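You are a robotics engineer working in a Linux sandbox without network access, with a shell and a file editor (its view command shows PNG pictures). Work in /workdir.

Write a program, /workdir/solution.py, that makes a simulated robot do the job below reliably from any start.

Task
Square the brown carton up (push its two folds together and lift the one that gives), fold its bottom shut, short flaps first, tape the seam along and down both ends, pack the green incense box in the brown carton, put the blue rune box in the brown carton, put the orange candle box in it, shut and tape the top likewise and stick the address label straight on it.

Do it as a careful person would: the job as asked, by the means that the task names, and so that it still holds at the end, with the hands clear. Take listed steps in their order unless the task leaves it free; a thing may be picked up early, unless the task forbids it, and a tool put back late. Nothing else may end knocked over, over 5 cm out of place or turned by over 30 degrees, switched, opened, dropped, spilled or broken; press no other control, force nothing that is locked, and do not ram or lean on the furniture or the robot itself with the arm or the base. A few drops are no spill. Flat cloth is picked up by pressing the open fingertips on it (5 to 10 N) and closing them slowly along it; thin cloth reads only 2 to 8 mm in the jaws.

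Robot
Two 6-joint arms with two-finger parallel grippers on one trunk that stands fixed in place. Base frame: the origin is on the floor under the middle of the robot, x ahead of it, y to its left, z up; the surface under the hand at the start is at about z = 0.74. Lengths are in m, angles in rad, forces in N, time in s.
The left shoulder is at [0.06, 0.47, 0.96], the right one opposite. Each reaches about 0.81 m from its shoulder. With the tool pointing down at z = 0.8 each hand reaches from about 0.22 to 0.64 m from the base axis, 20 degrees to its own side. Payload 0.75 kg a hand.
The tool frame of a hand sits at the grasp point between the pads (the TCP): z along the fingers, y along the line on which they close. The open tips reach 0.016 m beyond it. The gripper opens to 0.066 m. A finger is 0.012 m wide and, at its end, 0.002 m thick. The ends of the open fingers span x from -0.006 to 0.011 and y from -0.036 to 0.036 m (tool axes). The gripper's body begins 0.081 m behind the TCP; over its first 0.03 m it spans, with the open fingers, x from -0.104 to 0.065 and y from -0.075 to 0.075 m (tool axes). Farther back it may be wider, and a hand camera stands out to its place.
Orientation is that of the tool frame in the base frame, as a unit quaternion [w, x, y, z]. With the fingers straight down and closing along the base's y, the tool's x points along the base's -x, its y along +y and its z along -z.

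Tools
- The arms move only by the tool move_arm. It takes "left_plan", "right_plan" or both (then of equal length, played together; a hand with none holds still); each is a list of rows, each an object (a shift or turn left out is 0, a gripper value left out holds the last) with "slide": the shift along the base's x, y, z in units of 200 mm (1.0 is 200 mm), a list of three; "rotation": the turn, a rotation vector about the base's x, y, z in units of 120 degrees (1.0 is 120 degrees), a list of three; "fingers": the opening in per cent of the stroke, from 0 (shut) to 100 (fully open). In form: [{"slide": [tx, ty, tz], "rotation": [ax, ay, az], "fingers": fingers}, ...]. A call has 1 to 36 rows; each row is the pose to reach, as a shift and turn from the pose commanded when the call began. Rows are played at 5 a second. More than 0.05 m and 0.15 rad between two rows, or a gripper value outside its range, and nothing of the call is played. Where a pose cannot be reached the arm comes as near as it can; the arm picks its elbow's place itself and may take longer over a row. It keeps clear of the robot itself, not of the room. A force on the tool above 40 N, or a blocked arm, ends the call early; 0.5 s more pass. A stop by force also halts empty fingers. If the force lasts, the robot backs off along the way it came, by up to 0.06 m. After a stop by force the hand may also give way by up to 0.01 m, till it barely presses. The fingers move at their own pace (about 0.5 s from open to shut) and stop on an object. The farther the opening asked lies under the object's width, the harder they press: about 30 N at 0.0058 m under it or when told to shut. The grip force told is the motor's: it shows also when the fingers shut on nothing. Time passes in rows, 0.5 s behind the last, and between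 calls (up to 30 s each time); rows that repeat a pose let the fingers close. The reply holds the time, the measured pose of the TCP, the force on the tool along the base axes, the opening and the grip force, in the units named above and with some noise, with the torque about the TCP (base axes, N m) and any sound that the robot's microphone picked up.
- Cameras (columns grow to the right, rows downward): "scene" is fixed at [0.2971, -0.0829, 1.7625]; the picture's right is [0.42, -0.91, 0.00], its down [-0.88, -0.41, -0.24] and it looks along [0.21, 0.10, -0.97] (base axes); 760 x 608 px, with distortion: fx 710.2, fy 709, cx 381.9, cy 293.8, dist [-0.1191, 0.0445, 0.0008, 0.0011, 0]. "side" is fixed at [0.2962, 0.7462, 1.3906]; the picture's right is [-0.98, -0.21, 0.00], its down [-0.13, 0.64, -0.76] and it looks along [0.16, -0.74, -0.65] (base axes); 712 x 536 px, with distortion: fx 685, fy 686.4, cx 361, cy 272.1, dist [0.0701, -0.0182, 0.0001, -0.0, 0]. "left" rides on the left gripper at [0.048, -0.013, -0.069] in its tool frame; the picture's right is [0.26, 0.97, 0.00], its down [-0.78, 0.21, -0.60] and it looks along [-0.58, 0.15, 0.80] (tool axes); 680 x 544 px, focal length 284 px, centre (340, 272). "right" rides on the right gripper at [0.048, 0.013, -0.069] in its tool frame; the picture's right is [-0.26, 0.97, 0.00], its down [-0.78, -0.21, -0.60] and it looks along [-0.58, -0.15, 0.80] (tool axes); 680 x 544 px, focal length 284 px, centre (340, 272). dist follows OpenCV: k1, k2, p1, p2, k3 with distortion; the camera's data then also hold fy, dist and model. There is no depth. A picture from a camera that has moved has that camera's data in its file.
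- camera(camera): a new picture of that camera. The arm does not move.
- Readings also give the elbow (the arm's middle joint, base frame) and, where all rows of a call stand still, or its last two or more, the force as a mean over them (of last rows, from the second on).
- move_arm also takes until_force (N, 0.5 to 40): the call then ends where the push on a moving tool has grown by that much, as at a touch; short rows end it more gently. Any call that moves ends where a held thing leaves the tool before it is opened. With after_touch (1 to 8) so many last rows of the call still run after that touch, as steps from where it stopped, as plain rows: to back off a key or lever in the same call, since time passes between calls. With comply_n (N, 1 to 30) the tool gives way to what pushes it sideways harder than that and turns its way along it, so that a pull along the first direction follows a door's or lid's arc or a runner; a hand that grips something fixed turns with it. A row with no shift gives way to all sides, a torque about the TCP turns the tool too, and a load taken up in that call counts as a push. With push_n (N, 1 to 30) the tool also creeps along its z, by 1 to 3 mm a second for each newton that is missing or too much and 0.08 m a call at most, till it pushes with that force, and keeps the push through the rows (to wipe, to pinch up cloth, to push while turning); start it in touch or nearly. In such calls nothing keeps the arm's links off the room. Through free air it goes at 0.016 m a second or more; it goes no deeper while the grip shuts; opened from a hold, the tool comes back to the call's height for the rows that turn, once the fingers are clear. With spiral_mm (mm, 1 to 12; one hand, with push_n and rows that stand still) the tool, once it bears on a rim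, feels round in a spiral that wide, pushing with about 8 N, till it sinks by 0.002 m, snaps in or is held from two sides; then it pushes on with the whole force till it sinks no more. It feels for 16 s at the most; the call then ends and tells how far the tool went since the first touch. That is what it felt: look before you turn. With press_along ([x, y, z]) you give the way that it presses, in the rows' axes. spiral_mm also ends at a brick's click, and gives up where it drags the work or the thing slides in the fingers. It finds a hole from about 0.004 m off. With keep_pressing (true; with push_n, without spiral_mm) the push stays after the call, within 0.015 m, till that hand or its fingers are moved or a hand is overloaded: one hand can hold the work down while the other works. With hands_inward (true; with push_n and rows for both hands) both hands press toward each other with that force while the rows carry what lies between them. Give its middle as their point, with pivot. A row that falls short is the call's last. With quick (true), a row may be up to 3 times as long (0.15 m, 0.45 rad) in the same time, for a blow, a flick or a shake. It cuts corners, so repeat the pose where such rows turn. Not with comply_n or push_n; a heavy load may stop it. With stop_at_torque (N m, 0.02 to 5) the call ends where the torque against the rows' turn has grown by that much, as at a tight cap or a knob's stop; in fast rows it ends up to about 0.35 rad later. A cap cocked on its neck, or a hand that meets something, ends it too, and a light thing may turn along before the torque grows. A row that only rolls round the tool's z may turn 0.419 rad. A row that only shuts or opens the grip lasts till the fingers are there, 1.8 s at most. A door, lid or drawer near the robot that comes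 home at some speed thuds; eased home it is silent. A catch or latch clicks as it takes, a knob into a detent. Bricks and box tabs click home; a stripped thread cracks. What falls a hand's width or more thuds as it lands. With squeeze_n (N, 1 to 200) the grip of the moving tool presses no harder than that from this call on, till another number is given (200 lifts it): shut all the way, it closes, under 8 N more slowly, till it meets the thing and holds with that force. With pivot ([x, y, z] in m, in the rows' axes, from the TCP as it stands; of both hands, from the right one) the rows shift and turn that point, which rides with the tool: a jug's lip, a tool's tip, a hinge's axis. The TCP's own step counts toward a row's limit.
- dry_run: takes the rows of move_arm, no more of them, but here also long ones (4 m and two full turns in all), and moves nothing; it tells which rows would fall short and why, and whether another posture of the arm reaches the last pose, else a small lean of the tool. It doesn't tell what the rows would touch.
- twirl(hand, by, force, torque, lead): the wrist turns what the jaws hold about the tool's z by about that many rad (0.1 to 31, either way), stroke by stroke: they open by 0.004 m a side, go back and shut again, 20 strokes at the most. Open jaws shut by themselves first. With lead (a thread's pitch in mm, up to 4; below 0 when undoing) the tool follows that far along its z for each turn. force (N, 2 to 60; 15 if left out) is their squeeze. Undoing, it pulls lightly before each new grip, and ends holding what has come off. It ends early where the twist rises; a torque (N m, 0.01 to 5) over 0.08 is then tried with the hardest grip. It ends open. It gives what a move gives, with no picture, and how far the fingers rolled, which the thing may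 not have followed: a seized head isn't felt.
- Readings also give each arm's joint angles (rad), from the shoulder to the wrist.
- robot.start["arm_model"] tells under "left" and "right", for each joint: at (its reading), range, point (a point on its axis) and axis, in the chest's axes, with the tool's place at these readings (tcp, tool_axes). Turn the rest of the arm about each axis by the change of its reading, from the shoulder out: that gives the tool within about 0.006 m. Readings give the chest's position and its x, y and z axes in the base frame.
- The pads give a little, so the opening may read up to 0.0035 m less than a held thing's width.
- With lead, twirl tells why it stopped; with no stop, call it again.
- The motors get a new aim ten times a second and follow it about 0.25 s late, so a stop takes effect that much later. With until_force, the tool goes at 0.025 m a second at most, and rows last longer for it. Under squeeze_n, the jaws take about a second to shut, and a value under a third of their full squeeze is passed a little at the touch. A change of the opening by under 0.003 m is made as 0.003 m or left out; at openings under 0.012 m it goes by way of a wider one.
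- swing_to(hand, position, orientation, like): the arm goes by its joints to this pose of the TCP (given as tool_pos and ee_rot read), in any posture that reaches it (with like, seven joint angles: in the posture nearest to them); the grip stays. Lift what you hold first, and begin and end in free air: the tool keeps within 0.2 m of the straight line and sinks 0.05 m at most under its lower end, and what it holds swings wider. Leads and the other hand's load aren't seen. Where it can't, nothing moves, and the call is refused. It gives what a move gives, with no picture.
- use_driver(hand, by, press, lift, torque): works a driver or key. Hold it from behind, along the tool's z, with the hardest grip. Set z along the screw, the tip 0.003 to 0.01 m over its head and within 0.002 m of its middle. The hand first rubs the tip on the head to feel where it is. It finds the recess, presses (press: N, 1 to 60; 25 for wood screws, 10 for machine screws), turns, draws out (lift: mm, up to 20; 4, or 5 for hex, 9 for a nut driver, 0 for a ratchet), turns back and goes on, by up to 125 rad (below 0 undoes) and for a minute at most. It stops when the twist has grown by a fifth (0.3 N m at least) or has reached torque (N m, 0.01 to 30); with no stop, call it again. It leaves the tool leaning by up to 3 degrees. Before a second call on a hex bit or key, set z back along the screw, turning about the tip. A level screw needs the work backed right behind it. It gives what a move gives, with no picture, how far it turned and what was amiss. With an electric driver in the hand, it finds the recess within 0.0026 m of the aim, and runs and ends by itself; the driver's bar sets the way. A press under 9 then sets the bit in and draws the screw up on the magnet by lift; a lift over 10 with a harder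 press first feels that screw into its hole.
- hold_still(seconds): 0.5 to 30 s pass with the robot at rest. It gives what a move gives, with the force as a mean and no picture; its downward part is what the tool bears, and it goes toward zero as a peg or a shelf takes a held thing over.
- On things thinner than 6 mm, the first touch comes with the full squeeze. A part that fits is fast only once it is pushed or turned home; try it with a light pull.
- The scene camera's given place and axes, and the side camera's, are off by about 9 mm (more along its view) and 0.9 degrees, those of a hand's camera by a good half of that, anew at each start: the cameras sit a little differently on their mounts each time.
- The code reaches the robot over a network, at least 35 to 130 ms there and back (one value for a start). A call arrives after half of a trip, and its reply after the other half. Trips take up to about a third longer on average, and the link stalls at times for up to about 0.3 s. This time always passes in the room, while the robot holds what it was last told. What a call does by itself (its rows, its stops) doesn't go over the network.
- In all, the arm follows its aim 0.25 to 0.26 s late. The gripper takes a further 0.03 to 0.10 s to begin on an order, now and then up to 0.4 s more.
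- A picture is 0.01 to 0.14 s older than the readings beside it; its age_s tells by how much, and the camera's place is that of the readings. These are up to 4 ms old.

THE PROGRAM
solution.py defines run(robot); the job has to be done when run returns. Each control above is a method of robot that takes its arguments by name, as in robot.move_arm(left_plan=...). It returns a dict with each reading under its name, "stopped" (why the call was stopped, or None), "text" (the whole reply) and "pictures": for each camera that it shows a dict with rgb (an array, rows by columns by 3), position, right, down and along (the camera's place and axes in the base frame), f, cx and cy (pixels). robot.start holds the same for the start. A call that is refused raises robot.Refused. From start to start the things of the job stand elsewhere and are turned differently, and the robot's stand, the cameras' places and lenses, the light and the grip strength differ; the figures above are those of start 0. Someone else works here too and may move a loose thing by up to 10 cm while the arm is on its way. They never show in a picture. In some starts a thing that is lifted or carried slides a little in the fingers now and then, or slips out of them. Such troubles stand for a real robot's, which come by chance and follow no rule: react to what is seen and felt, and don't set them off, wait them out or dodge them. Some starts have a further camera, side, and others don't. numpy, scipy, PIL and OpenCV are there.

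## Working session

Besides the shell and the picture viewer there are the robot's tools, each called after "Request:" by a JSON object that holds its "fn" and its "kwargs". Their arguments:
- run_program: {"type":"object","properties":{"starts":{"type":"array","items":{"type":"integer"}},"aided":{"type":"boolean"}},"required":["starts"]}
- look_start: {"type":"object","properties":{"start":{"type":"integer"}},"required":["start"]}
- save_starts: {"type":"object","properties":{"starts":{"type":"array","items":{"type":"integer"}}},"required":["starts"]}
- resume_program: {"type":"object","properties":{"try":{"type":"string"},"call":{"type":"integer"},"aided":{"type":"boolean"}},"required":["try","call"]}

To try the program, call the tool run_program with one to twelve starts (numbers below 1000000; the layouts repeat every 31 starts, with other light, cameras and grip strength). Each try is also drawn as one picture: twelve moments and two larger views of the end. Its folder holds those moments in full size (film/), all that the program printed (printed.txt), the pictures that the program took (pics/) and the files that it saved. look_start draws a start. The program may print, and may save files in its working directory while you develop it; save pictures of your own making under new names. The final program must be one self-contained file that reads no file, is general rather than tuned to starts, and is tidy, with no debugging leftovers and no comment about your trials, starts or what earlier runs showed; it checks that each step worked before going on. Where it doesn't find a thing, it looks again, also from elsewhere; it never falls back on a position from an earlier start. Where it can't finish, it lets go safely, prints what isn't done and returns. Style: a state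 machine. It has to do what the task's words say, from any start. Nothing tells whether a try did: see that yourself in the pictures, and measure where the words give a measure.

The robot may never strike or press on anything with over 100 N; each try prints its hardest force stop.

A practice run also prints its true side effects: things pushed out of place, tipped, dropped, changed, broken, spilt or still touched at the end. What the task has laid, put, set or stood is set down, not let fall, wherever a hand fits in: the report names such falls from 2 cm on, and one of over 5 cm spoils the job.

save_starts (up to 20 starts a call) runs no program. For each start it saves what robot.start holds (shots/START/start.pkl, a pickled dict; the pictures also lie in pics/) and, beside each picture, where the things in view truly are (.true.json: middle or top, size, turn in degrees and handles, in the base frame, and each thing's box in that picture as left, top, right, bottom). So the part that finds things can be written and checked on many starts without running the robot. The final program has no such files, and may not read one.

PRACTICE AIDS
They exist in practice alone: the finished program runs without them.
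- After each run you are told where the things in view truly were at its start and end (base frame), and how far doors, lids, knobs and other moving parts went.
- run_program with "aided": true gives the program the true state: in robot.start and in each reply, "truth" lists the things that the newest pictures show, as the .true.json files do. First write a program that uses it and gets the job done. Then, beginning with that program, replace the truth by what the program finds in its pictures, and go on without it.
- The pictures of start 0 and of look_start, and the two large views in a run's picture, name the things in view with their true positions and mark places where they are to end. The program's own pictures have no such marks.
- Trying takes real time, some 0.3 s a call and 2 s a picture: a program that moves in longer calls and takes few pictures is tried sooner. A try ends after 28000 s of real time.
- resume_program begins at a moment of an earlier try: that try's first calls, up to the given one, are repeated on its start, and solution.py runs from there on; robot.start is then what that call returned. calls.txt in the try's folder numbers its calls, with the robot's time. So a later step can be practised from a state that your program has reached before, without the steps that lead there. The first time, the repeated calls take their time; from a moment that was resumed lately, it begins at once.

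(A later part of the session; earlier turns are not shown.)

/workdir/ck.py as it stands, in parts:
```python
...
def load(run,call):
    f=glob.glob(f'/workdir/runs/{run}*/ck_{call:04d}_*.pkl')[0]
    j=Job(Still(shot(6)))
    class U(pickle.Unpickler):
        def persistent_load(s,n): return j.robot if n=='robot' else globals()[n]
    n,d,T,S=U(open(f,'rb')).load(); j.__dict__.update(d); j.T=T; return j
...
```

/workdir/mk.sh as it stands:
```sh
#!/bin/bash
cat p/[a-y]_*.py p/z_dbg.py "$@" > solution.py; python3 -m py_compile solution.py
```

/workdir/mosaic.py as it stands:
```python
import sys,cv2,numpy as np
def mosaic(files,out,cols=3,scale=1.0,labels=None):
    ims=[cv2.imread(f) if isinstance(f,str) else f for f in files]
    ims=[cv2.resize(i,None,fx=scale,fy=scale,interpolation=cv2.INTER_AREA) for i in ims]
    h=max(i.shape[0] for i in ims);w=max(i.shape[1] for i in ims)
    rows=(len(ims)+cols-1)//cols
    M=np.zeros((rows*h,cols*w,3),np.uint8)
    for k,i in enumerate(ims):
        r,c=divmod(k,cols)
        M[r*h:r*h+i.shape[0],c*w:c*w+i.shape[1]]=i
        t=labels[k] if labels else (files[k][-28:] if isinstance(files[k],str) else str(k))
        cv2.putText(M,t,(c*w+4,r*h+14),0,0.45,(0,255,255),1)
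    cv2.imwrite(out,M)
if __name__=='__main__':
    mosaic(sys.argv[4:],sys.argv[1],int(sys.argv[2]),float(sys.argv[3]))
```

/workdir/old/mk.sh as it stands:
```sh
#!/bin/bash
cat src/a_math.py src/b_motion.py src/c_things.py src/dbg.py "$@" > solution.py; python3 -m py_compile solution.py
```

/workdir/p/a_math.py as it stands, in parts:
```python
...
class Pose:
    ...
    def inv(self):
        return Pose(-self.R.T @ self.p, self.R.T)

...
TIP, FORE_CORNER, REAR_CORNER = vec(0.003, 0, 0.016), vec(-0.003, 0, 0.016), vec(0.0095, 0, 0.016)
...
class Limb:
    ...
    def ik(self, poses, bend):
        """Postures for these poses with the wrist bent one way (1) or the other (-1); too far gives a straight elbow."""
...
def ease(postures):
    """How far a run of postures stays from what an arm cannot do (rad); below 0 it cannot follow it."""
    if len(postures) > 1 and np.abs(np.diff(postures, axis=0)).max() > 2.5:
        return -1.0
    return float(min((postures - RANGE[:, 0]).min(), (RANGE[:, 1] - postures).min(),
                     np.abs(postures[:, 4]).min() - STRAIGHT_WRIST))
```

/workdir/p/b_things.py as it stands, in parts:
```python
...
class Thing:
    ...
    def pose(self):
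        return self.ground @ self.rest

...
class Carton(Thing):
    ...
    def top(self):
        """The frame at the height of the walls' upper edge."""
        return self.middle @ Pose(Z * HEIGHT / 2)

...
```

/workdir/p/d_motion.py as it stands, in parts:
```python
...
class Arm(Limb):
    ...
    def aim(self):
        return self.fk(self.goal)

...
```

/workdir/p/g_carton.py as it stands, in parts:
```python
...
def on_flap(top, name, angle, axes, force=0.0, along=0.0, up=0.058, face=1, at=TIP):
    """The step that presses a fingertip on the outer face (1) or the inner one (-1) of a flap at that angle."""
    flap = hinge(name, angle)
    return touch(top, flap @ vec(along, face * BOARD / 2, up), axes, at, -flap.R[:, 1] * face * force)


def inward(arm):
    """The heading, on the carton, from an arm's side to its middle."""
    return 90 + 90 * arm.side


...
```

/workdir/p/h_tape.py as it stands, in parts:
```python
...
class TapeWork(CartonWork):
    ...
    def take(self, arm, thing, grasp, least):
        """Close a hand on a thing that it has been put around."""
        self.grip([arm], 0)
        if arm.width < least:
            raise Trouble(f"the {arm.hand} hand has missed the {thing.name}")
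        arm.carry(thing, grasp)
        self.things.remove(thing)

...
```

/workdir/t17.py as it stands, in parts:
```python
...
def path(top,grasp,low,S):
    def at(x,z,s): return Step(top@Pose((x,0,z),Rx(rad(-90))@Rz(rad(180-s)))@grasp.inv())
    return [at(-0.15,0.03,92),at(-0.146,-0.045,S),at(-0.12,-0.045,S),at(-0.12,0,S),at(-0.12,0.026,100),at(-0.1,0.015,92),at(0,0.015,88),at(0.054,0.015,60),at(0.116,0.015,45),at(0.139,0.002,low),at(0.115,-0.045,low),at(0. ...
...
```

```bash
cd /workdir && cut -c1-220 runs/079_start42/log.txt | head -20; cut -c1-220 runs/079_start33/log.txt | grep -v "^  " | head -20; ls runs/079_start42 runs/079_start42/pics | head -80 | tr '\n' ' '; cat ck.py; cat off.py; cat t18.py; cat par.sh
```

```text
0 SURVEY M (491,-35,818) h90 2 0 0 0 0 | T d(0,6,-0) dh0.7 tilt0 2 0 -0 0 0 / 0 -0 0 0
50 LINE_UP cf0.92 w0.95 M (468,-51,818) h90 2 0 0 0 0 | T d(-0,6,-0) dh0.7 tilt0 2 0 -0 0 0 / 0 -0 0 0
63 SQUARE cf0.86 feel(1,1) w0.94 M (468,-61,818) h92 77 0 0 0 0 | T d(0,7,-0) dh0.4 tilt0 77 0 -0 0 0 / 0 -0 0 0
90 STAND cf0.83 w0.89 M (430,2,866) h91 86 -7 -8 0 -1 | T d(-2,7,-0) dh0.4 tilt0 85 -9 -9 1 0 / 0 -0 1 0
112 SHORT_FLAPS TROUBLE #126 the carton is not as expected ['fold_short_flaps', 'watch'] cf0.89 last0.35 M (414,80,866) h148 86 24 22 0 -1 | T d(9,-13,-0) dh-10.3 tilt0 59 1 1 -1 -1 / 0 -0 0 1
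126 RECOVER TROUBLE #135 the carton is not as expected ['recover', 'watch'] last0.26 M (404,97,866) h157 86 30 8 -2 14 | T d(-1,5,-0) dh-1.5 tilt0 59 1 1 -1 -1 / 0 -0 0 1
135 RECOVER TROUBLE #144 the carton is not as expected ['recover', 'watch'] last0.43 M (426,65,866) h159 86 -4 18 19 -1 | T d(21,-28,-0) dh0.7 tilt0 59 1 1 -1 -1 / 0 -1 0 1
calls 144 cpu 72
0 SURVEY M (467,10,818) h90 2 0 0 0 0 | T d(2,0,-0) dh-0.1 tilt0 2 0 -0 0 0 / 0 -0 0 0
50 SQUARE cf0.91 feel(-0,2) w0.96 M (466,2,818) h91 77 0 0 0 0 | T d(1,2,-0) dh-0.0 tilt0 77 0 -0 0 0 / 0 -0 0 0
77 STAND cf0.84 w0.95 M (419,2,866) h91 88 -9 -8 -2 0 | T d(2,2,-0) dh-0.1 tilt0 88 -9 -9 1 0 / 0 -0 0 0
98 SHORT_FLAPS cf0.89 w0.84 M (421,-3,866) h90 88 50 63 -2 0 | T d(2,1,-0) dh-0.3 tilt0 87 50 65 -1 -2 / 0 -0 1 1
112 SHORT_FLAPS cf0.70 w0.91 M (423,-6,866) h91 88 65 65 -2 0 | T d(2,1,-0) dh-0.2 tilt0 87 66 67 -2 -1 / 0 -0 1 1
126 LONG_FLAPS cf0.75 w0.93 M (415,-1,866) h97 88 78 78 47 54 | T d(2,2,0) dh0.0 tilt0 88 88 88 47 53 / 0 -0 1 2
160 TURN cf0.87 w0.92 M (454,-66,866) h125 88 78 78 47 54 | T d(2,2,0) dh-0.4 tilt0 88 88 89 47 52 / 0 -0 0 1
174 TAKE_GUN cf0.86 M (454,-66,866) h125 88 78 78 47 54 | T d(2,2,0) dh-0.4 tilt0 88 88 89 47 52 / 0 -0 0 1
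190 TAPE rg0.77/8(-1,4,-4) cf0.92 FLAWED M (454,-67,866) h125 88 90 90 90 90 | T d(-11,-1,0) dh-2.4 tilt0 88 90 90 90 90 / 0 -0 -1 1
232 TAPE rg0.60/9(-10,-16,-3) rg0.61/9(-8,-18,-3) cf0.87 FLAWED M (465,-65,866) h127 88 90 90 90 90 | T d(-13,-2,0) dh0.4 tilt0 88 90 90 90 90 / 0 -0 -1 -0
272 TAPE TROUBLE #290 the brown carton is not where it was ['tape', 'come_to', 'confirm'] rg0.58/12(-9,-9,-4) rg0.60/12(-9,-9,-3) last0.29 M (465,-65,866) h127 88 90 90 90 90 | T d(-13,-2,0) dh0.4 tilt0 88 90 90 90 90 / 
290 RECOVER w0.87 M (480,-63,866) h127 88 90 90 122 95 | T d(2,0,0) dh-0.1 tilt0 88 90 90 90 90 / 0 -0 1 -0
calls 295 cpu 48
runs/079_start42: calls.txt ck_0000_SURVEY.pkl ck_0050_LINE_UP.pkl ck_0063_SQUARE.pkl ck_0090_STAND.pkl ck_0112_SHORT_FLAPS.pkl ck_0126_RECOVER.pkl ck_0135_RECOVER.pkl ck_0144_END.pkl ck_0144_RECOVER.pkl film film.png log.txt pics printed.txt rec.pkl solution.py  runs/079_start42/pics: 000_left.json 000_left.png 000_right.json 000_right.png 000_scene.json 000_scene.png 000_side.json 000_side.png 006_scene.json 006_scene.png 009_left.json 009_left.png 011_left.json 011_left.png 013_left.json 013_left.png 016_left.json 016_left.png 018_left.json 018_left.png 021_left.json 021_left.png 024_left.json 024_left.png 026_left.json 026_left.png 029_left.json 029_left.png 031_left.json 031_left.png 035_right.json 035_right.png 037_right.json 037_right.png 039_right.json 039_right.png 042_right.json 042_right.png 044_right.json 044_right.png 047_right.json 047_right.png 050_right.json 050_right.png 052_right.json 052_right.png 055_right.json 055_right.png 057_right.json 057_right.png 059_right.json 059_right.png 062_scene.json 062_scene.png 068_left.json 068_left.png 069_right.json 069_right.png 070_scene.json 070_scene.png """load a checkpoint offline"""
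exec(open('/workdir/core.py').read())
import io,__main__
def load(run,call):
    f=glob.glob(f'/workdir/runs/{run}*/ck_{call:04d}_*.pkl')[0]
    j=Job(Still(shot(6)))
    class U(pickle.Unpickler):
        def persistent_load(s,n): return j.robot if n=='robot' else globals()[n]
    n,d,T,S=U(open(f,'rb')).load(); j.__dict__.update(d); j.T=T; return j
def views_of(j,run,calls):
    """the pictures of these calls as views, with j's calibration"""
    d=glob.glob(f'/workdir/runs/{run}*')[0]; start,rec=pickle.load(open(d+'/rec.pkl','rb')); out=[]
    files=[f for f in sorted(glob.glob(d+'/pics/*.png'),key=lambda f:int(f.split('/')[-1].split('_')[0])) if '/000_' not in f]
    base=min(int(os.path.basename(f)[3:7]) for f in glob.glob(d+'/ck_*.pkl')); n=sum(r[0]=='camera' and bool(r[2]) for r in rec); files=files[len(files)-n:]; k=0
    if 'left_tool_pos' in start:
        for a in j.arms: a.take(start)
    for i,(name,cam,r) in enumerate(rec[:max(calls)-base]):
        if 'left_tool_pos' in r:
            for a in j.arms: a.take(r)
        if name=='camera' and r:
            if base+i+1 in calls: v=View({'scene':j.scene,'side':Camera('side'),'left':j.left.camera,'right':j.right.camera}[cam],pic(files[k]),j.arms); v.truth={t['name']:t for t in r.get('truth',[])}; v.file=files[k]; out.append(v)
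            k+=1
    return out
"""offline feasibility: the job with ideal outcomes on the true layouts"""
exec(open('/workdir/core.py').read())
import traceback
def layout(n):
    f=f'/workdir/v/lay{n}.pkl'
    if not os.path.exists(f):
        s=shot(n); b=Cell(Still(s)); v=View(b.scene,s['pictures']['scene'],b.arms); e=table_edge(v); b.edge=e
        ok=b.search(b.leaflet,[v],(e+0.47,0),0.15,np.radians(np.r_[-36:37:6])); g=b.leaflet.ground
        T=truth(n); P={}
        for th in b.boxes+[b.feeder,b.gun,b.carton]+b.trays:
            if TNAME.get(th.name,th.name) in T: th.put(true_ground(th,T))
            else:
                sh=b.search(th,[v],*(((b.feeder,b.gun)[b.trays.index(th)].centre,0.13) if th in b.trays else ((0.5,0),0.7))); print(n,'perceived',th.name,round(sh,2))
                if th is b.carton: b.orient_flat_carton(v)
            b.things.append(th); P[th.name]=(*th.ground.p[:2],th.ground.yaw)
        pickle.dump((e,g.p[0],g.p[1],g.yaw,ok,P,{k:x for k,x in s.items() if k!='pictures'}),open(f,'wb'))
    return pickle.load(open(f,'rb'))
TURN={'brown carton':180,'label feeder':90}; TNAME={'label feeder':'address label','tape gun':'red tape gun'}
def true_ground(th,T):
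    g=tground(T[TNAME.get(th.name,th.name)],TURN.get(th.name,0))
    return g@Pose((0.141,-0.05,0)) if th.name=='tape gun' else g
START=shot(6)
class Ideal(Job):
    def __init__(s,n):
        s.lay=layout(n); super().__init__(Still(dict(s.lay[6],pictures=START['pictures']))); s.notes=[]; s.info=[]
        for a in s.arms: a.camera.mount=MOUNT[a.hand]
    def sync(s,opening=None,arms=()):
        for a in s.arms: a.read=a.goal.copy()
        for a in arms:
            if opening is not None: a.width=max(opening,0.0035) if opening==0 else opening
    def swing(s,a,q): a.command(q); s.sync()
    def play(s,plans,opening=None,**k):
        for a,p in plans.items(): a.command(*p[-1])
        s.sync(opening,plans)
    def take(s,arm,thing,grasp,least): super().take(arm,thing,grasp,0); arm.width=least+0.007
    def feel(s,steps,h,p): return {a:0. for a in steps}
    def picture(s,c): return None
    def confirm(s,*a): pass
    def regrasp(s,*a): return 1
    def seam_is_taped(s):
        s.watch(); return True
    def listen(s): return 'rip'
    def taping_ways(s,g):
        w=super().taping_ways(g); s.tw=(mm(s.footing.p[:2]),round(deg(s.footing.yaw)),[(x.option,round(x.ease,2),round(x.room*1e3)) for x in w.values()]); return w
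    def tape(s): r=super().tape(); s.info.append(s.tw); return r
    def pass_through(s,a,ps,opening=None):
        if a.thing is s.gun:
            ends=[a.goal]+ps; R=a.fk(np.vstack([np.linspace(x,y,12) for x,y in zip(ends,ends[1:])])).R
            s.info.append('%.2f/%d'%(np.abs((np.cross(R@a.load[1],Z)*R[...,1]).sum(-1)).max()*5.9,len(ps)))
        super().pass_through(a,ps,opening)
    def spot(s,t): s.visit(s.arm_for(t),t.centre)
    def watch(s,**angles):
        s.carton.expect(**angles); s.carton.expect(); n=[len(s.glance(a,s.carton.middle.p+Z*0.03,0.38,-75,38)) for a in s.arms if not a.thing]
        if 0 in n: s.notes.append('noview')
    def survey(s):
        e,x,y,yaw,ok,T,_=s.lay; s.edge=e; s.leaflet.put(flat_pose(x,y,yaw)); s.things=[s.leaflet]
        for th in s.boxes+[s.feeder,s.gun,s.carton]+s.trays: th.put(flat_pose(*T[th.name])); s.things.append(th)
    def plan(s,*a,**k):
        w=super().plan(*a,**k); s.ws.append((a[0].hand[0],w.option,round(w.ease,2),round(w.room*1e3))); return w
_bw=best_way; WHY=[]
def best_way(arm,make,options,room,*a,**k):
    w=_bw(arm,make,options,room,*a,**k)
    if w is None: WHY[:]=[arm,make,options,room]
    return w
_cl=clearance; LAST=[]
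def clearance(*a): LAST[:]=a; return _cl(*a)
def culprit():
    (m,r),solids,touch_,other=(list(LAST)+[(),None])[:4] if len(LAST)==2 else (list(LAST)+[None])[:4]; best=(9,)
    for sol,f in [(x,0) for x in solids]+[(x,FINGERTIPS) for x in touch_]:
        d=(sol.distance(m)-r); d[:,:f]=9; i,k=np.unravel_index(d.argmin(),d.shape)
        if d[i,k]<best[0]: best=(d[i,k],f'ball {k-28} vs {sol.colour} {sol.pose.p.round(2)} {d[i,k]*1e3:.0f}')
    return best[1]
def why(n=4):
    arm,make,options,room=WHY; out=[]
    for o in options:
        st=make(*o); poses=[x.pose for x in st[:1]+filled(st,[3]*len(st))]
        for b in(1,-1):
            q=arm.ik(poses,b); m=np.c_[q-RANGE[:,0],RANGE[:,1]-q,np.abs(q[:,4])-STRAIGHT_WRIST]; i,k=np.unravel_index(m.argmin(),m.shape); e=ease(q); r=room(q) if e>-0.3 else np.array([-1.])
            out.append((min(e,0.05)+min(r.min(),0.005)*10,f'   {o} bend {b} ease {e:.2f} at {i/3:.1f}/{len(st)} {"lo hi st".split()[k//6]}{k%6} room {r.min()*1e3:.0f} at {r.argmin()/3:.1f} '+(culprit() if e>-0.3 else '')))
    for x in sorted(out,reverse=True)[:n]: print(x[1])
_gw=Job.gun_way
def gun_way(s,*a):
    w=_gw(s,*a); s.gw=('gun',w.option,round(w.ease,2),round(w.room*1e3)); s.ws.append(s.gw); return w
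Job.gun_way=gun_way
_b=Cell(Still(START)); MOUNT={a.hand:a.camera.mount for a in _b.arms}
def go(n,verbose=False,upto=None,job=None):
    j=job or Ideal(n); j.ws=[]; seq=[]; t0=time.process_time(); st=None
    try:
        for i in range(40):
            st=j.due()
            if st is State.DONE or (upto and upto(j,st)): break
            j.ws=[]; WHY.clear(); t=time.process_time(); j.do(st); seq.append(st.name)
            if verbose: print(st.name,'%.1fs'%(time.process_time()-t),j.ws[-4:],j.notes); j.notes=[]
    except Trouble as e:
        tb=traceback.extract_tb(e.__traceback__); print(n,'FAIL',len(seq),st.name,e,[f.name+':'+str(f.lineno) for f in tb[2:]][-4:]); WHY and why(4 if verbose else 1); return j
    if not upto: print(n,st.name,len(seq),'%.0fs'%(time.process_time()-t0),set(j.notes))
    return j
if __name__=='__main__':
    ns=[int(x) for x in sys.argv[1:]]
    for n in ns: go(n,len(ns)==1)
exec(open('/workdir/off.py').read().split("if __name__")[0])
for n in map(int,sys.argv[1:]):
    t=time.process_time(); j=go(n,False,lambda j,s: s is State.LABEL)
    print(n,'%.0fs'%(time.process_time()-t),round(deg(j.gun.ground.yaw)),getattr(j,'gw','')[1:],*j.info,set(j.notes) or '')
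#!/bin/bash
# par.sh script [layouts]: two processes
export OMP_NUM_THREADS=1 OPENBLAS_NUM_THREADS=1; s=$1; shift; a=(${@:-$(seq 0 30)}); e=(); o=()
for i in "${!a[@]}"; do (( i % 2 )) && o+=(${a[i]}) || e+=(${a[i]}); done
python3 $s ${e[@]} > v/o1.txt 2>&1 & python3 $s ${o[@]} > v/o2.txt 2>&1; wait; cat v/o1.txt v/o2.txt | cut -c1-${W:-230}
```

```bash
cd /workdir && sed -n 108,124p runs/079_start42/calls.txt | cut -c1-200; ls runs/079_start42/pics | grep png | tail -22 | tr '\n' ' '; cat > t24.py <<'E'
exec(open('/workdir/ck.py').read())
import sys
run,a,b=sys.argv[1],int(sys.argv[2]),int(sys.argv[3])
j=load(run,a); d=glob.glob(f'/workdir/runs/{run}*')[0]; start,rec=pickle.load(open(d+'/rec.pkl','rb')); base=min(int(os.path.basename(f)[3:7]) for f in glob.glob(d+'/ck_*.pkl'))
U=j.carton.top.inv()
for i in range(a,b):
    name,cam,r=rec[i-base]; s=''
    if 'left_tool_pos' in r:
        for x in j.arms: x.take(r); s+=f" {x.hand[0]} {(U@(x.pose@TIP)*1e3).round()} F{np.round(r[x.hand+'_wrist_force'])}"
    T={t['name']:t for t in r.get('truth',[])}
    print(i+1,name,cam or '',s,[(n[13:],round(t['now'])) for n,t in T.items() if 'now' in t and ('wall' in n or 'bottom' in n)][:5], np.round(T['brown carton']['centre'],3) if 'brown carton' in T else '')
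E
python3 t24.py 079_start42 112 122
```

```text
108 207.0 s move_arm
109 207.0 s camera
110 210.3 s move_arm
111 210.3 s camera
112 210.4 s camera
113 216.1 s move_arm
114 219.9 s move_arm
115 220.7 s move_arm
116 221.4 s move_arm
117 221.4 s camera
118 221.6 s camera
119 221.7 s camera
120 229.8 s move_arm
121 231.2 s move_arm
122 232.8 s move_arm
123 232.8 s camera
124 234.4 s move_arm
084_scene.png 106_left.png 108_right.png 109_scene.png 117_left.png 118_right.png 119_scene.png 131_left.png 134_right.png 135_scene.png 140_left.png 141_right.png 143_scene.png 147_left.png 150_right.png 151_scene.png 158_left.png 160_right.png 161_scene.png 168_left.png 170_right.png 171_scene.png 113 move_arm   l [143.  -5.  41.] F[-7.  2.  2.] r [-214.   73.  160.] F[5. 3. 3.] [('left bottom flap', -9), ('left wall', 85), ('front bottom flap', 1), ('back bottom flap', 0), ('right bottom flap', -9)] [0.355 0.001 0.866]
114 move_arm   l [142.  -6.  41.] F[-5.  2.  2.] r [-144.   -0.   37.] F[-7. -4.  2.] [('left bottom flap', -9), ('right bottom flap', -9), ('right wall', 85), ('left wall', 85), ('back bottom flap', 0)] [0.355 0.001 0.866]
115 move_arm   l [138.  -1.  39.] F[ 8. -2. -4.] r [-139.   -2.   39.] F[-8. -3.  1.] [('left bottom flap', -9), ('right bottom flap', -9), ('left wall', 85), ('right wall', 85), ('front bottom flap', 1)] [0.355 0.001 0.866]
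116 move_arm   l [138.   0.  40.] F[ 7. -3. -4.] r [-139.    1.   40.] F[-1.  0. -4.] [('left bottom flap', -9), ('right bottom flap', -9), ('left wall', 85), ('right wall', 85), ('front bottom flap', 1)] [0.355 0.001 0.866]
117 camera left  [('left bottom flap', -9), ('right bottom flap', -9), ('left wall', 85), ('right wall', 85), ('front bottom flap', 1)] [0.355 0.001 0.866]
118 camera right  [('left bottom flap', -9), ('right bottom flap', -9), ('left wall', 85), ('right wall', 85), ('front bottom flap', 1)] [0.355 0.001 0.866]
119 camera scene  [('left bottom flap', -9), ('right bottom flap', -9), ('left wall', 85), ('right wall', 85), ('front bottom flap', 1)] [0.355 0.001 0.866]
120 move_arm   l [62. -4. 31.] F[ 1. -0. -5.] r [-64.  -5.  32.] F[ 2.  0. -5.] [('left bottom flap', 2), ('right bottom flap', 2), ('front bottom flap', -1), ('back bottom flap', -1), ('right wall', 32)] [0.361 0.007 0.896]
121 move_arm   l [64. -5. 71.] F[ 1. -0. -6.] r [-64.  -5.  71.] F[-0. -1. -6.] [('left bottom flap', 2), ('right bottom flap', 2), ('front bottom flap', -1), ('back bottom flap', -1), ('right wall', 33)] [0.362 0.007 0.933]
122 move_arm   l [209.  66. 167.] F[ 6. -3.  2.] r [-64.  -5.  72.] F[ 0.  1. -5.] [('right bottom flap', 1), ('front bottom flap', -1), ('left bottom flap', 1), ('back bottom flap', -1), ('right wall', 59)] [0.341 0.035 0.866]
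```

View /workdir/runs/079_start42/film.png

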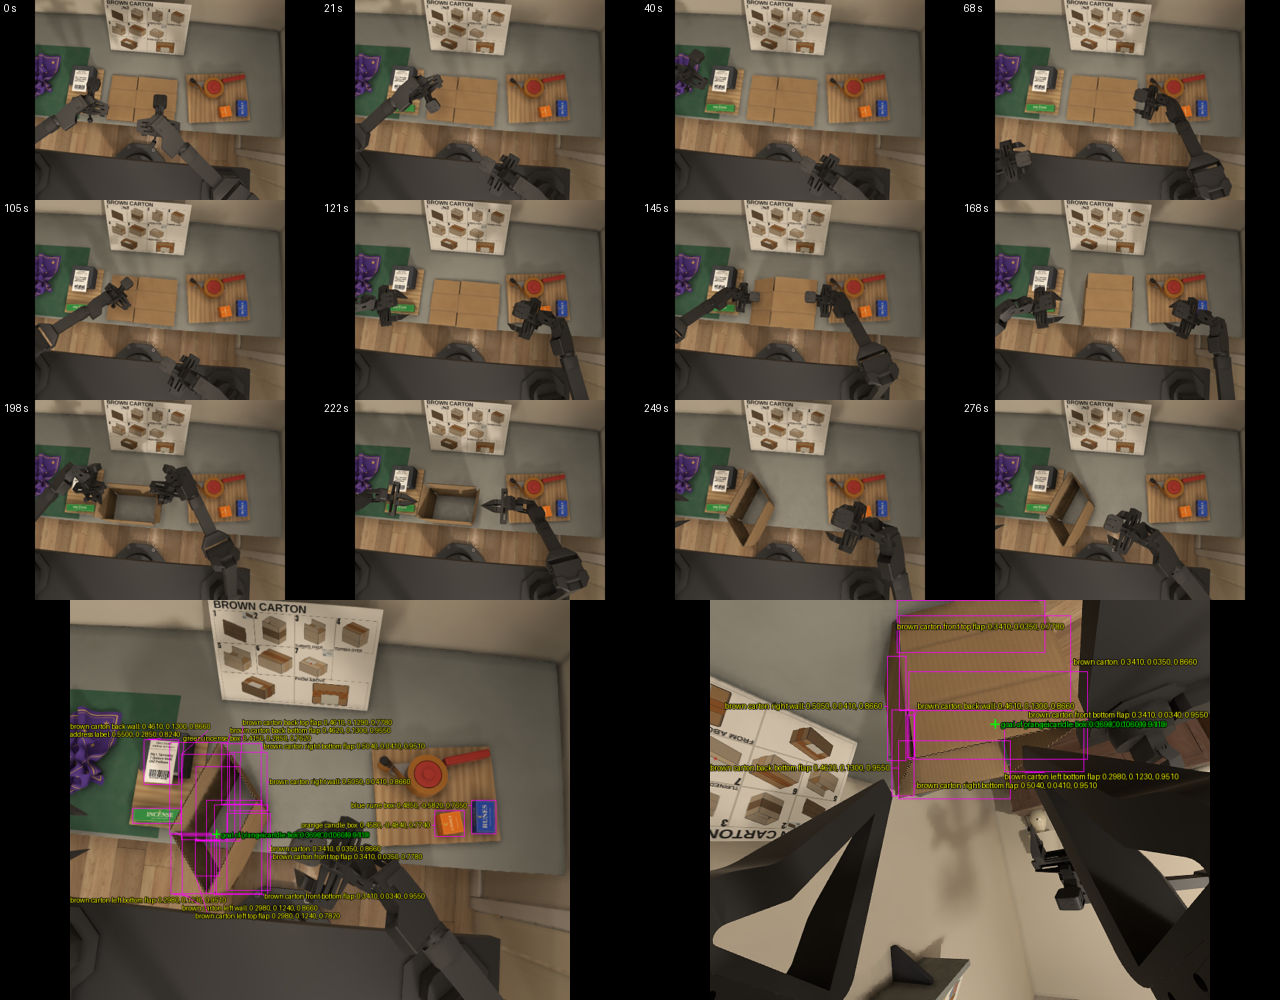

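```bash
cd /workdir && export OMP_NUM_THREADS=1 OPENBLAS_NUM_THREADS=1; ./mk.sh; cat core.py | head -30; cat > t25.py <<'E'
exec(open('/workdir/ck.py').read())
j=load('079_start42',112); c=j.carton
for arm in j.arms:
  for turn in (0,8,15,-8):
    out=[]
    for fl in (78,85,90,95):
        st=[on_flap(c.top,arm.hand,a,aim(inward(arm)+turn*arm.side,np.interp(a,(90-fl,45,80,105,130),(fl,45,45,38,26)))) for a in np.linspace(-27,124,14)]
        out.append([round(ease(arm.ik([s.pose for s in st],b)),2) for b in (1,-1)])
    print(arm.hand,turn,out)
E
python3 t25.py; ls runs/074*/; ls runs/074*/pics | grep png | tail -12 | tr '\n' ' '
```

```text
"""offline loader of the program's parts"""
import glob,json,pickle,sys,os,time
for _f in sorted(glob.glob('/workdir/p/[a-y]_*.py')): exec(compile(open(_f).read(),_f,'exec'))
from mosaic import mosaic
np.set_printoptions(precision=4, suppress=True, linewidth=170)
class Still:
    class Refused(Exception): pass
    def __init__(s,start): s.start=start
def shot(n): return pickle.load(open(f'/workdir/shots/{n}/start.pkl','rb'))
def truth(s):
    th={}
    for f in glob.glob(f'/workdir/shots/{s}/pics/*.true.json'):
        for t in json.load(open(f))['things']: th[t['name']]=t
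    return th
def draw(view,things,scale=1,reach=2,others=None):
    im=np.clip(view.rgb[...,::-1],0,255); im=(255*(im/255.)**0.8).astype('u1').copy()
    im=cv2.resize(im,None,fx=scale,fy=scale,interpolation=cv2.INTER_CUBIC)
    for t in things:
        o=Outline(view,t,solids_of(others or things,t)).match(reach)
        for p,c,r in zip(o.pixels,o.clarity,o.rim):
            cv2.circle(im,tuple(np.int32((p+0.5)*scale*8-4)),8,((0,255,0) if r else (255,255,0)) if c>0.5 else (0,0,255),-1,shift=3)
    return im
def pic(f):
    d=json.load(open(f[:-4]+'.json')); d['rgb']=cv2.imread(f)[...,::-1].copy()
    for k in('position','right','down','along','dist'):
        if k in d: d[k]=np.array(d[k],float)
    return d
def replay(d,cls=None,upto=10**9):
    start,rec=pickle.load(open(d+'/rec.pkl','rb'))[:2]; start=dict(start,pictures={c:pic(f'{d}/pics/000_{c}.png') for c in('left','right','scene')})
    b=(cls or Cell)(Still(start)); views=[]; files=[f for f in sorted(glob.glob(d+'/pics/*.png'),key=lambda f:int(f.split('/')[-1].split('_')[0])) if '/000_' not in f]; T={t['name']:t for t in start.get('truth',[])}
left 0 [[0.62, 0.36], [0.59, 0.36], [0.52, 0.36], [0.47, 0.33]]
left 8 [[0.49, 0.31], [0.49, 0.31], [0.43, 0.31], [0.37, 0.31]]
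left 15 [[0.37, 0.26], [0.37, 0.26], [0.34, 0.26], [0.29, 0.26]]
left -8 [[0.63, 0.38], [0.63, 0.38], [0.6, 0.32], [0.56, 0.25]]
right 0 [[0.65, 0.35], [0.62, 0.35], [0.56, 0.35], [0.5, 0.32]]
right 8 [[0.52, 0.32], [0.52, 0.32], [0.47, 0.32], [0.41, 0.32]]
right 15 [[0.4, 0.26], [0.4, 0.26], [0.38, 0.26], [0.32, 0.26]]
right -8 [[0.63, 0.38], [0.63, 0.37], [0.63, 0.31], [0.59, 0.24]]
calls.txt
ck_0240_INSPECT.pkl
ck_0247_TURN.pkl
ck_0262_TIP_OVER.pkl
ck_0281_STAND.pkl
ck_0307_SPREAD.pkl
ck_0320_SPREAD.pkl
ck_0334_PICK.pkl
ck_0346_STOW.pkl
ck_0364_PICK.pkl
ck_0377_STOW.pkl
ck_0396_PICK.pkl
ck_0408_STOW.pkl
ck_0427_SHORT_FLAPS.pkl
ck_0442_LONG_FLAPS.pkl
ck_0478_TURN.pkl
ck_0493_TAKE_GUN.pkl
ck_0508_TAPE.pkl
ck_0547_PUT_GUN.pkl
ck_0559_INSPECT.pkl
ck_0566_LABEL.pkl
ck_0595_END.pkl
film
film.png
log.txt
pics
printed.txt
rec.pkl
solution.py
569_right.png 570_scene.png 601_left.png 603_right.png 604_scene.png 606_right.png 607_scene.png 609_left.png 611_left.png 621_left.png 622_right.png 623_scene.png 
```

```bash
cd /workdir && python3 mosaic.py v/m.png 3 0.7 runs/074*/pics/611_left.png runs/074*/pics/621_left.png runs/074*/pics/623_scene.png; cut -c1-200 runs/074*/log.txt | grep -v "^  "; tail -12 runs/074*/printed.txt | cut -c1-300; ls runs/074*/film; python3 - <<'E'
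import pickle,numpy as np
for n in range(31):
    e,x,y,yaw,ok,P,_=pickle.load(open(f'/workdir/v/lay{n}.pkl','rb')); f=P['label feeder']; print(n,np.round(f[:2],2),round(np.degrees(f[2])),end=' | ')
E
```

```text
240 INSPECT ####################... M (435,-61,866) h152 87 90 90 90 90 | T d(-0,7,0) dh0.7 tilt0 88 90 90 90 90 / 0 -0 -0 1
247 TURN cf0.76 w0.87 M (427,-3,866) h93 87 90 90 90 90 | T d(-2,7,0) dh1.2 tilt0 88 90 90 90 90 / 0 -0 -0 1
262 TIP_OVER cf0.80 w0.85 M (469,3,818) h90 87 -0 -7 0 -3 | T d(-1,12,-0) dh-0.4 tilt0 88 0 -0 1 -0 / 90 90 90 90
281 STAND cf0.61 w0.92 M (440,-14,793) h88 91 -7 -10 -0 2 | T d(-0,8,0) dh0.7 tilt0 88 -8 -9 1 -0 / 90 90 90 90
307 SPREAD cf0.91 w0.92 M (442,-21,793) h85 91 -7 -10 -40 -34 | T d(-1,8,1) dh0.7 tilt0 88 -8 -9 -40 -35 / 90 90 90 90
320 SPREAD cf0.84 w0.90 M (441,-24,793) h85 91 -41 -43 -40 -34 | T d(-0,7,1) dh1.0 tilt0 88 -41 -43 -40 -35 / 90 90 90 90
334 PICK cf1.00 M (441,-24,793) h85 91 -41 -43 -40 -34 | T d(-0,7,1) dh0.9 tilt0 88 -41 -43 -40 -35 / 90 90 90 90
346 STOW cf0.86 w0.91 M (435,-18,793) h87 91 -41 -43 -40 -35 | T d(0,8,1) dh0.9 tilt0 88 -41 -42 -40 -35 / 90 90 90 90
364 PICK cf1.00 M (435,-18,793) h87 91 -41 -43 -40 -35 | T d(0,8,1) dh0.9 tilt0 88 -41 -42 -40 -35 / 90 90 90 90
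377 STOW cf0.80 w0.91 M (435,-18,793) h87 91 -41 -42 -40 -35 | T d(-0,7,1) dh0.8 tilt0 88 -41 -42 -40 -35 / 90 90 90 90
396 PICK cf1.00 M (435,-18,793) h87 91 -41 -42 -40 -35 | T d(-0,7,1) dh0.8 tilt0 88 -41 -42 -40 -35 / 90 90 90 90
408 STOW cf0.85 w0.89 M (435,-18,793) h87 91 -41 -43 -40 -34 | T d(0,7,1) dh0.9 tilt0 88 -41 -42 -40 -35 / 90 90 90 90
427 SHORT_FLAPS cf0.87 w0.87 M (439,-16,793) h86 91 63 64 -40 -34 | T d(-0,8,1) dh0.6 tilt0 88 62 65 -40 -35 / 90 90 90 90
442 LONG_FLAPS cf0.94 w0.87 M (428,-13,793) h91 91 78 78 48 53 | T d(-0,7,1) dh0.5 tilt0 88 89 88 47 53 / 90 90 90 90
478 TURN cf0.90 w0.88 M (432,-57,793) h150 91 78 78 48 53 | T d(-1,6,1) dh1.0 tilt0 88 89 88 47 52 / 90 90 90 90
493 TAKE_GUN cf0.88 M (432,-57,793) h150 91 78 78 48 53 | T d(-1,6,1) dh1.1 tilt0 88 89 88 47 52 / 90 90 90 90
508 TAPE rg0.51/2(-6,0,-2) rg0.52/2(-3,-0,-2) cf0.91 M (432,-56,793) h150 91 90 90 90 90 | T d(3,-1,1) dh3.1 tilt0 88 90 90 90 90 / 90 90 90 90
547 PUT_GUN M (432,-56,793) h150 91 90 90 90 90 | T d(3,-1,1) dh3.1 tilt0 88 90 90 90 90 / 90 90 90 90
559 INSPECT ################....... M (429,-49,793) h147 91 90 90 90 90 | T d(-0,7,1) dh0.6 tilt0 88 90 90 90 90 / 90 90 90 90
566 LABEL cf0.88 cf0.64 M (428,-48,793) h148 91 90 90 90 90 | T d(-0,6,1) dh0.6 tilt0 88 90 90 90 90 / 90 90 90 90
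calls 595 cpu 57
00_0s.png
01_54s.png
02_165s.png
03_266s.png
04_419s.png
05_554s.png
06_643s.png
07_717s.png
08_769s.png
09_853s.png
10_993s.png
11_1057s.png
0 [0.52 0.38] 87 | 1 [0.53 0.39] 84 | 2 [0.52 0.38] 1 | 3 [0.54 0.33] -10 | 4 [0.5  0.28] 4 | 5 [0.55 0.38] 0 | 6 [0.62 0.32] 9 | 7 [0.47 0.33] 171 | 8 [0.5  0.34] 0 | 9 [0.54 0.36] 88 | 10 [0.51 0.31] 16 | 11 [0.55 0.28] 0 | 12 [0.42 0.28] -92 | 13 [0.42 0.32] -87 | 14 [0.49 0.32] -1 | 15 [0.53 0.28] -95 | 16 [0.33 0.44] 94 | 17 [0.37 0.36] 85 | 18 [0.49 0.31] -5 | 19 [0.53 0.33] 162 | 20 [0.48 0.32] 6 | 21 [0.46 0.29] 178 | 22 [0.49 0.3 ] -23 | 23 [0.55 0.26] -4 | 24 [0.45 0.34] 174 | 25 [0.5  0.28] 0 | 26 [0.58 0.39] 11 | 27 [0.47 0.38] 77 | 28 [0.44 0.33] -1 | 29 [0.5  0.34] 0 | 30 [0.42 0.32] -87 | 
```

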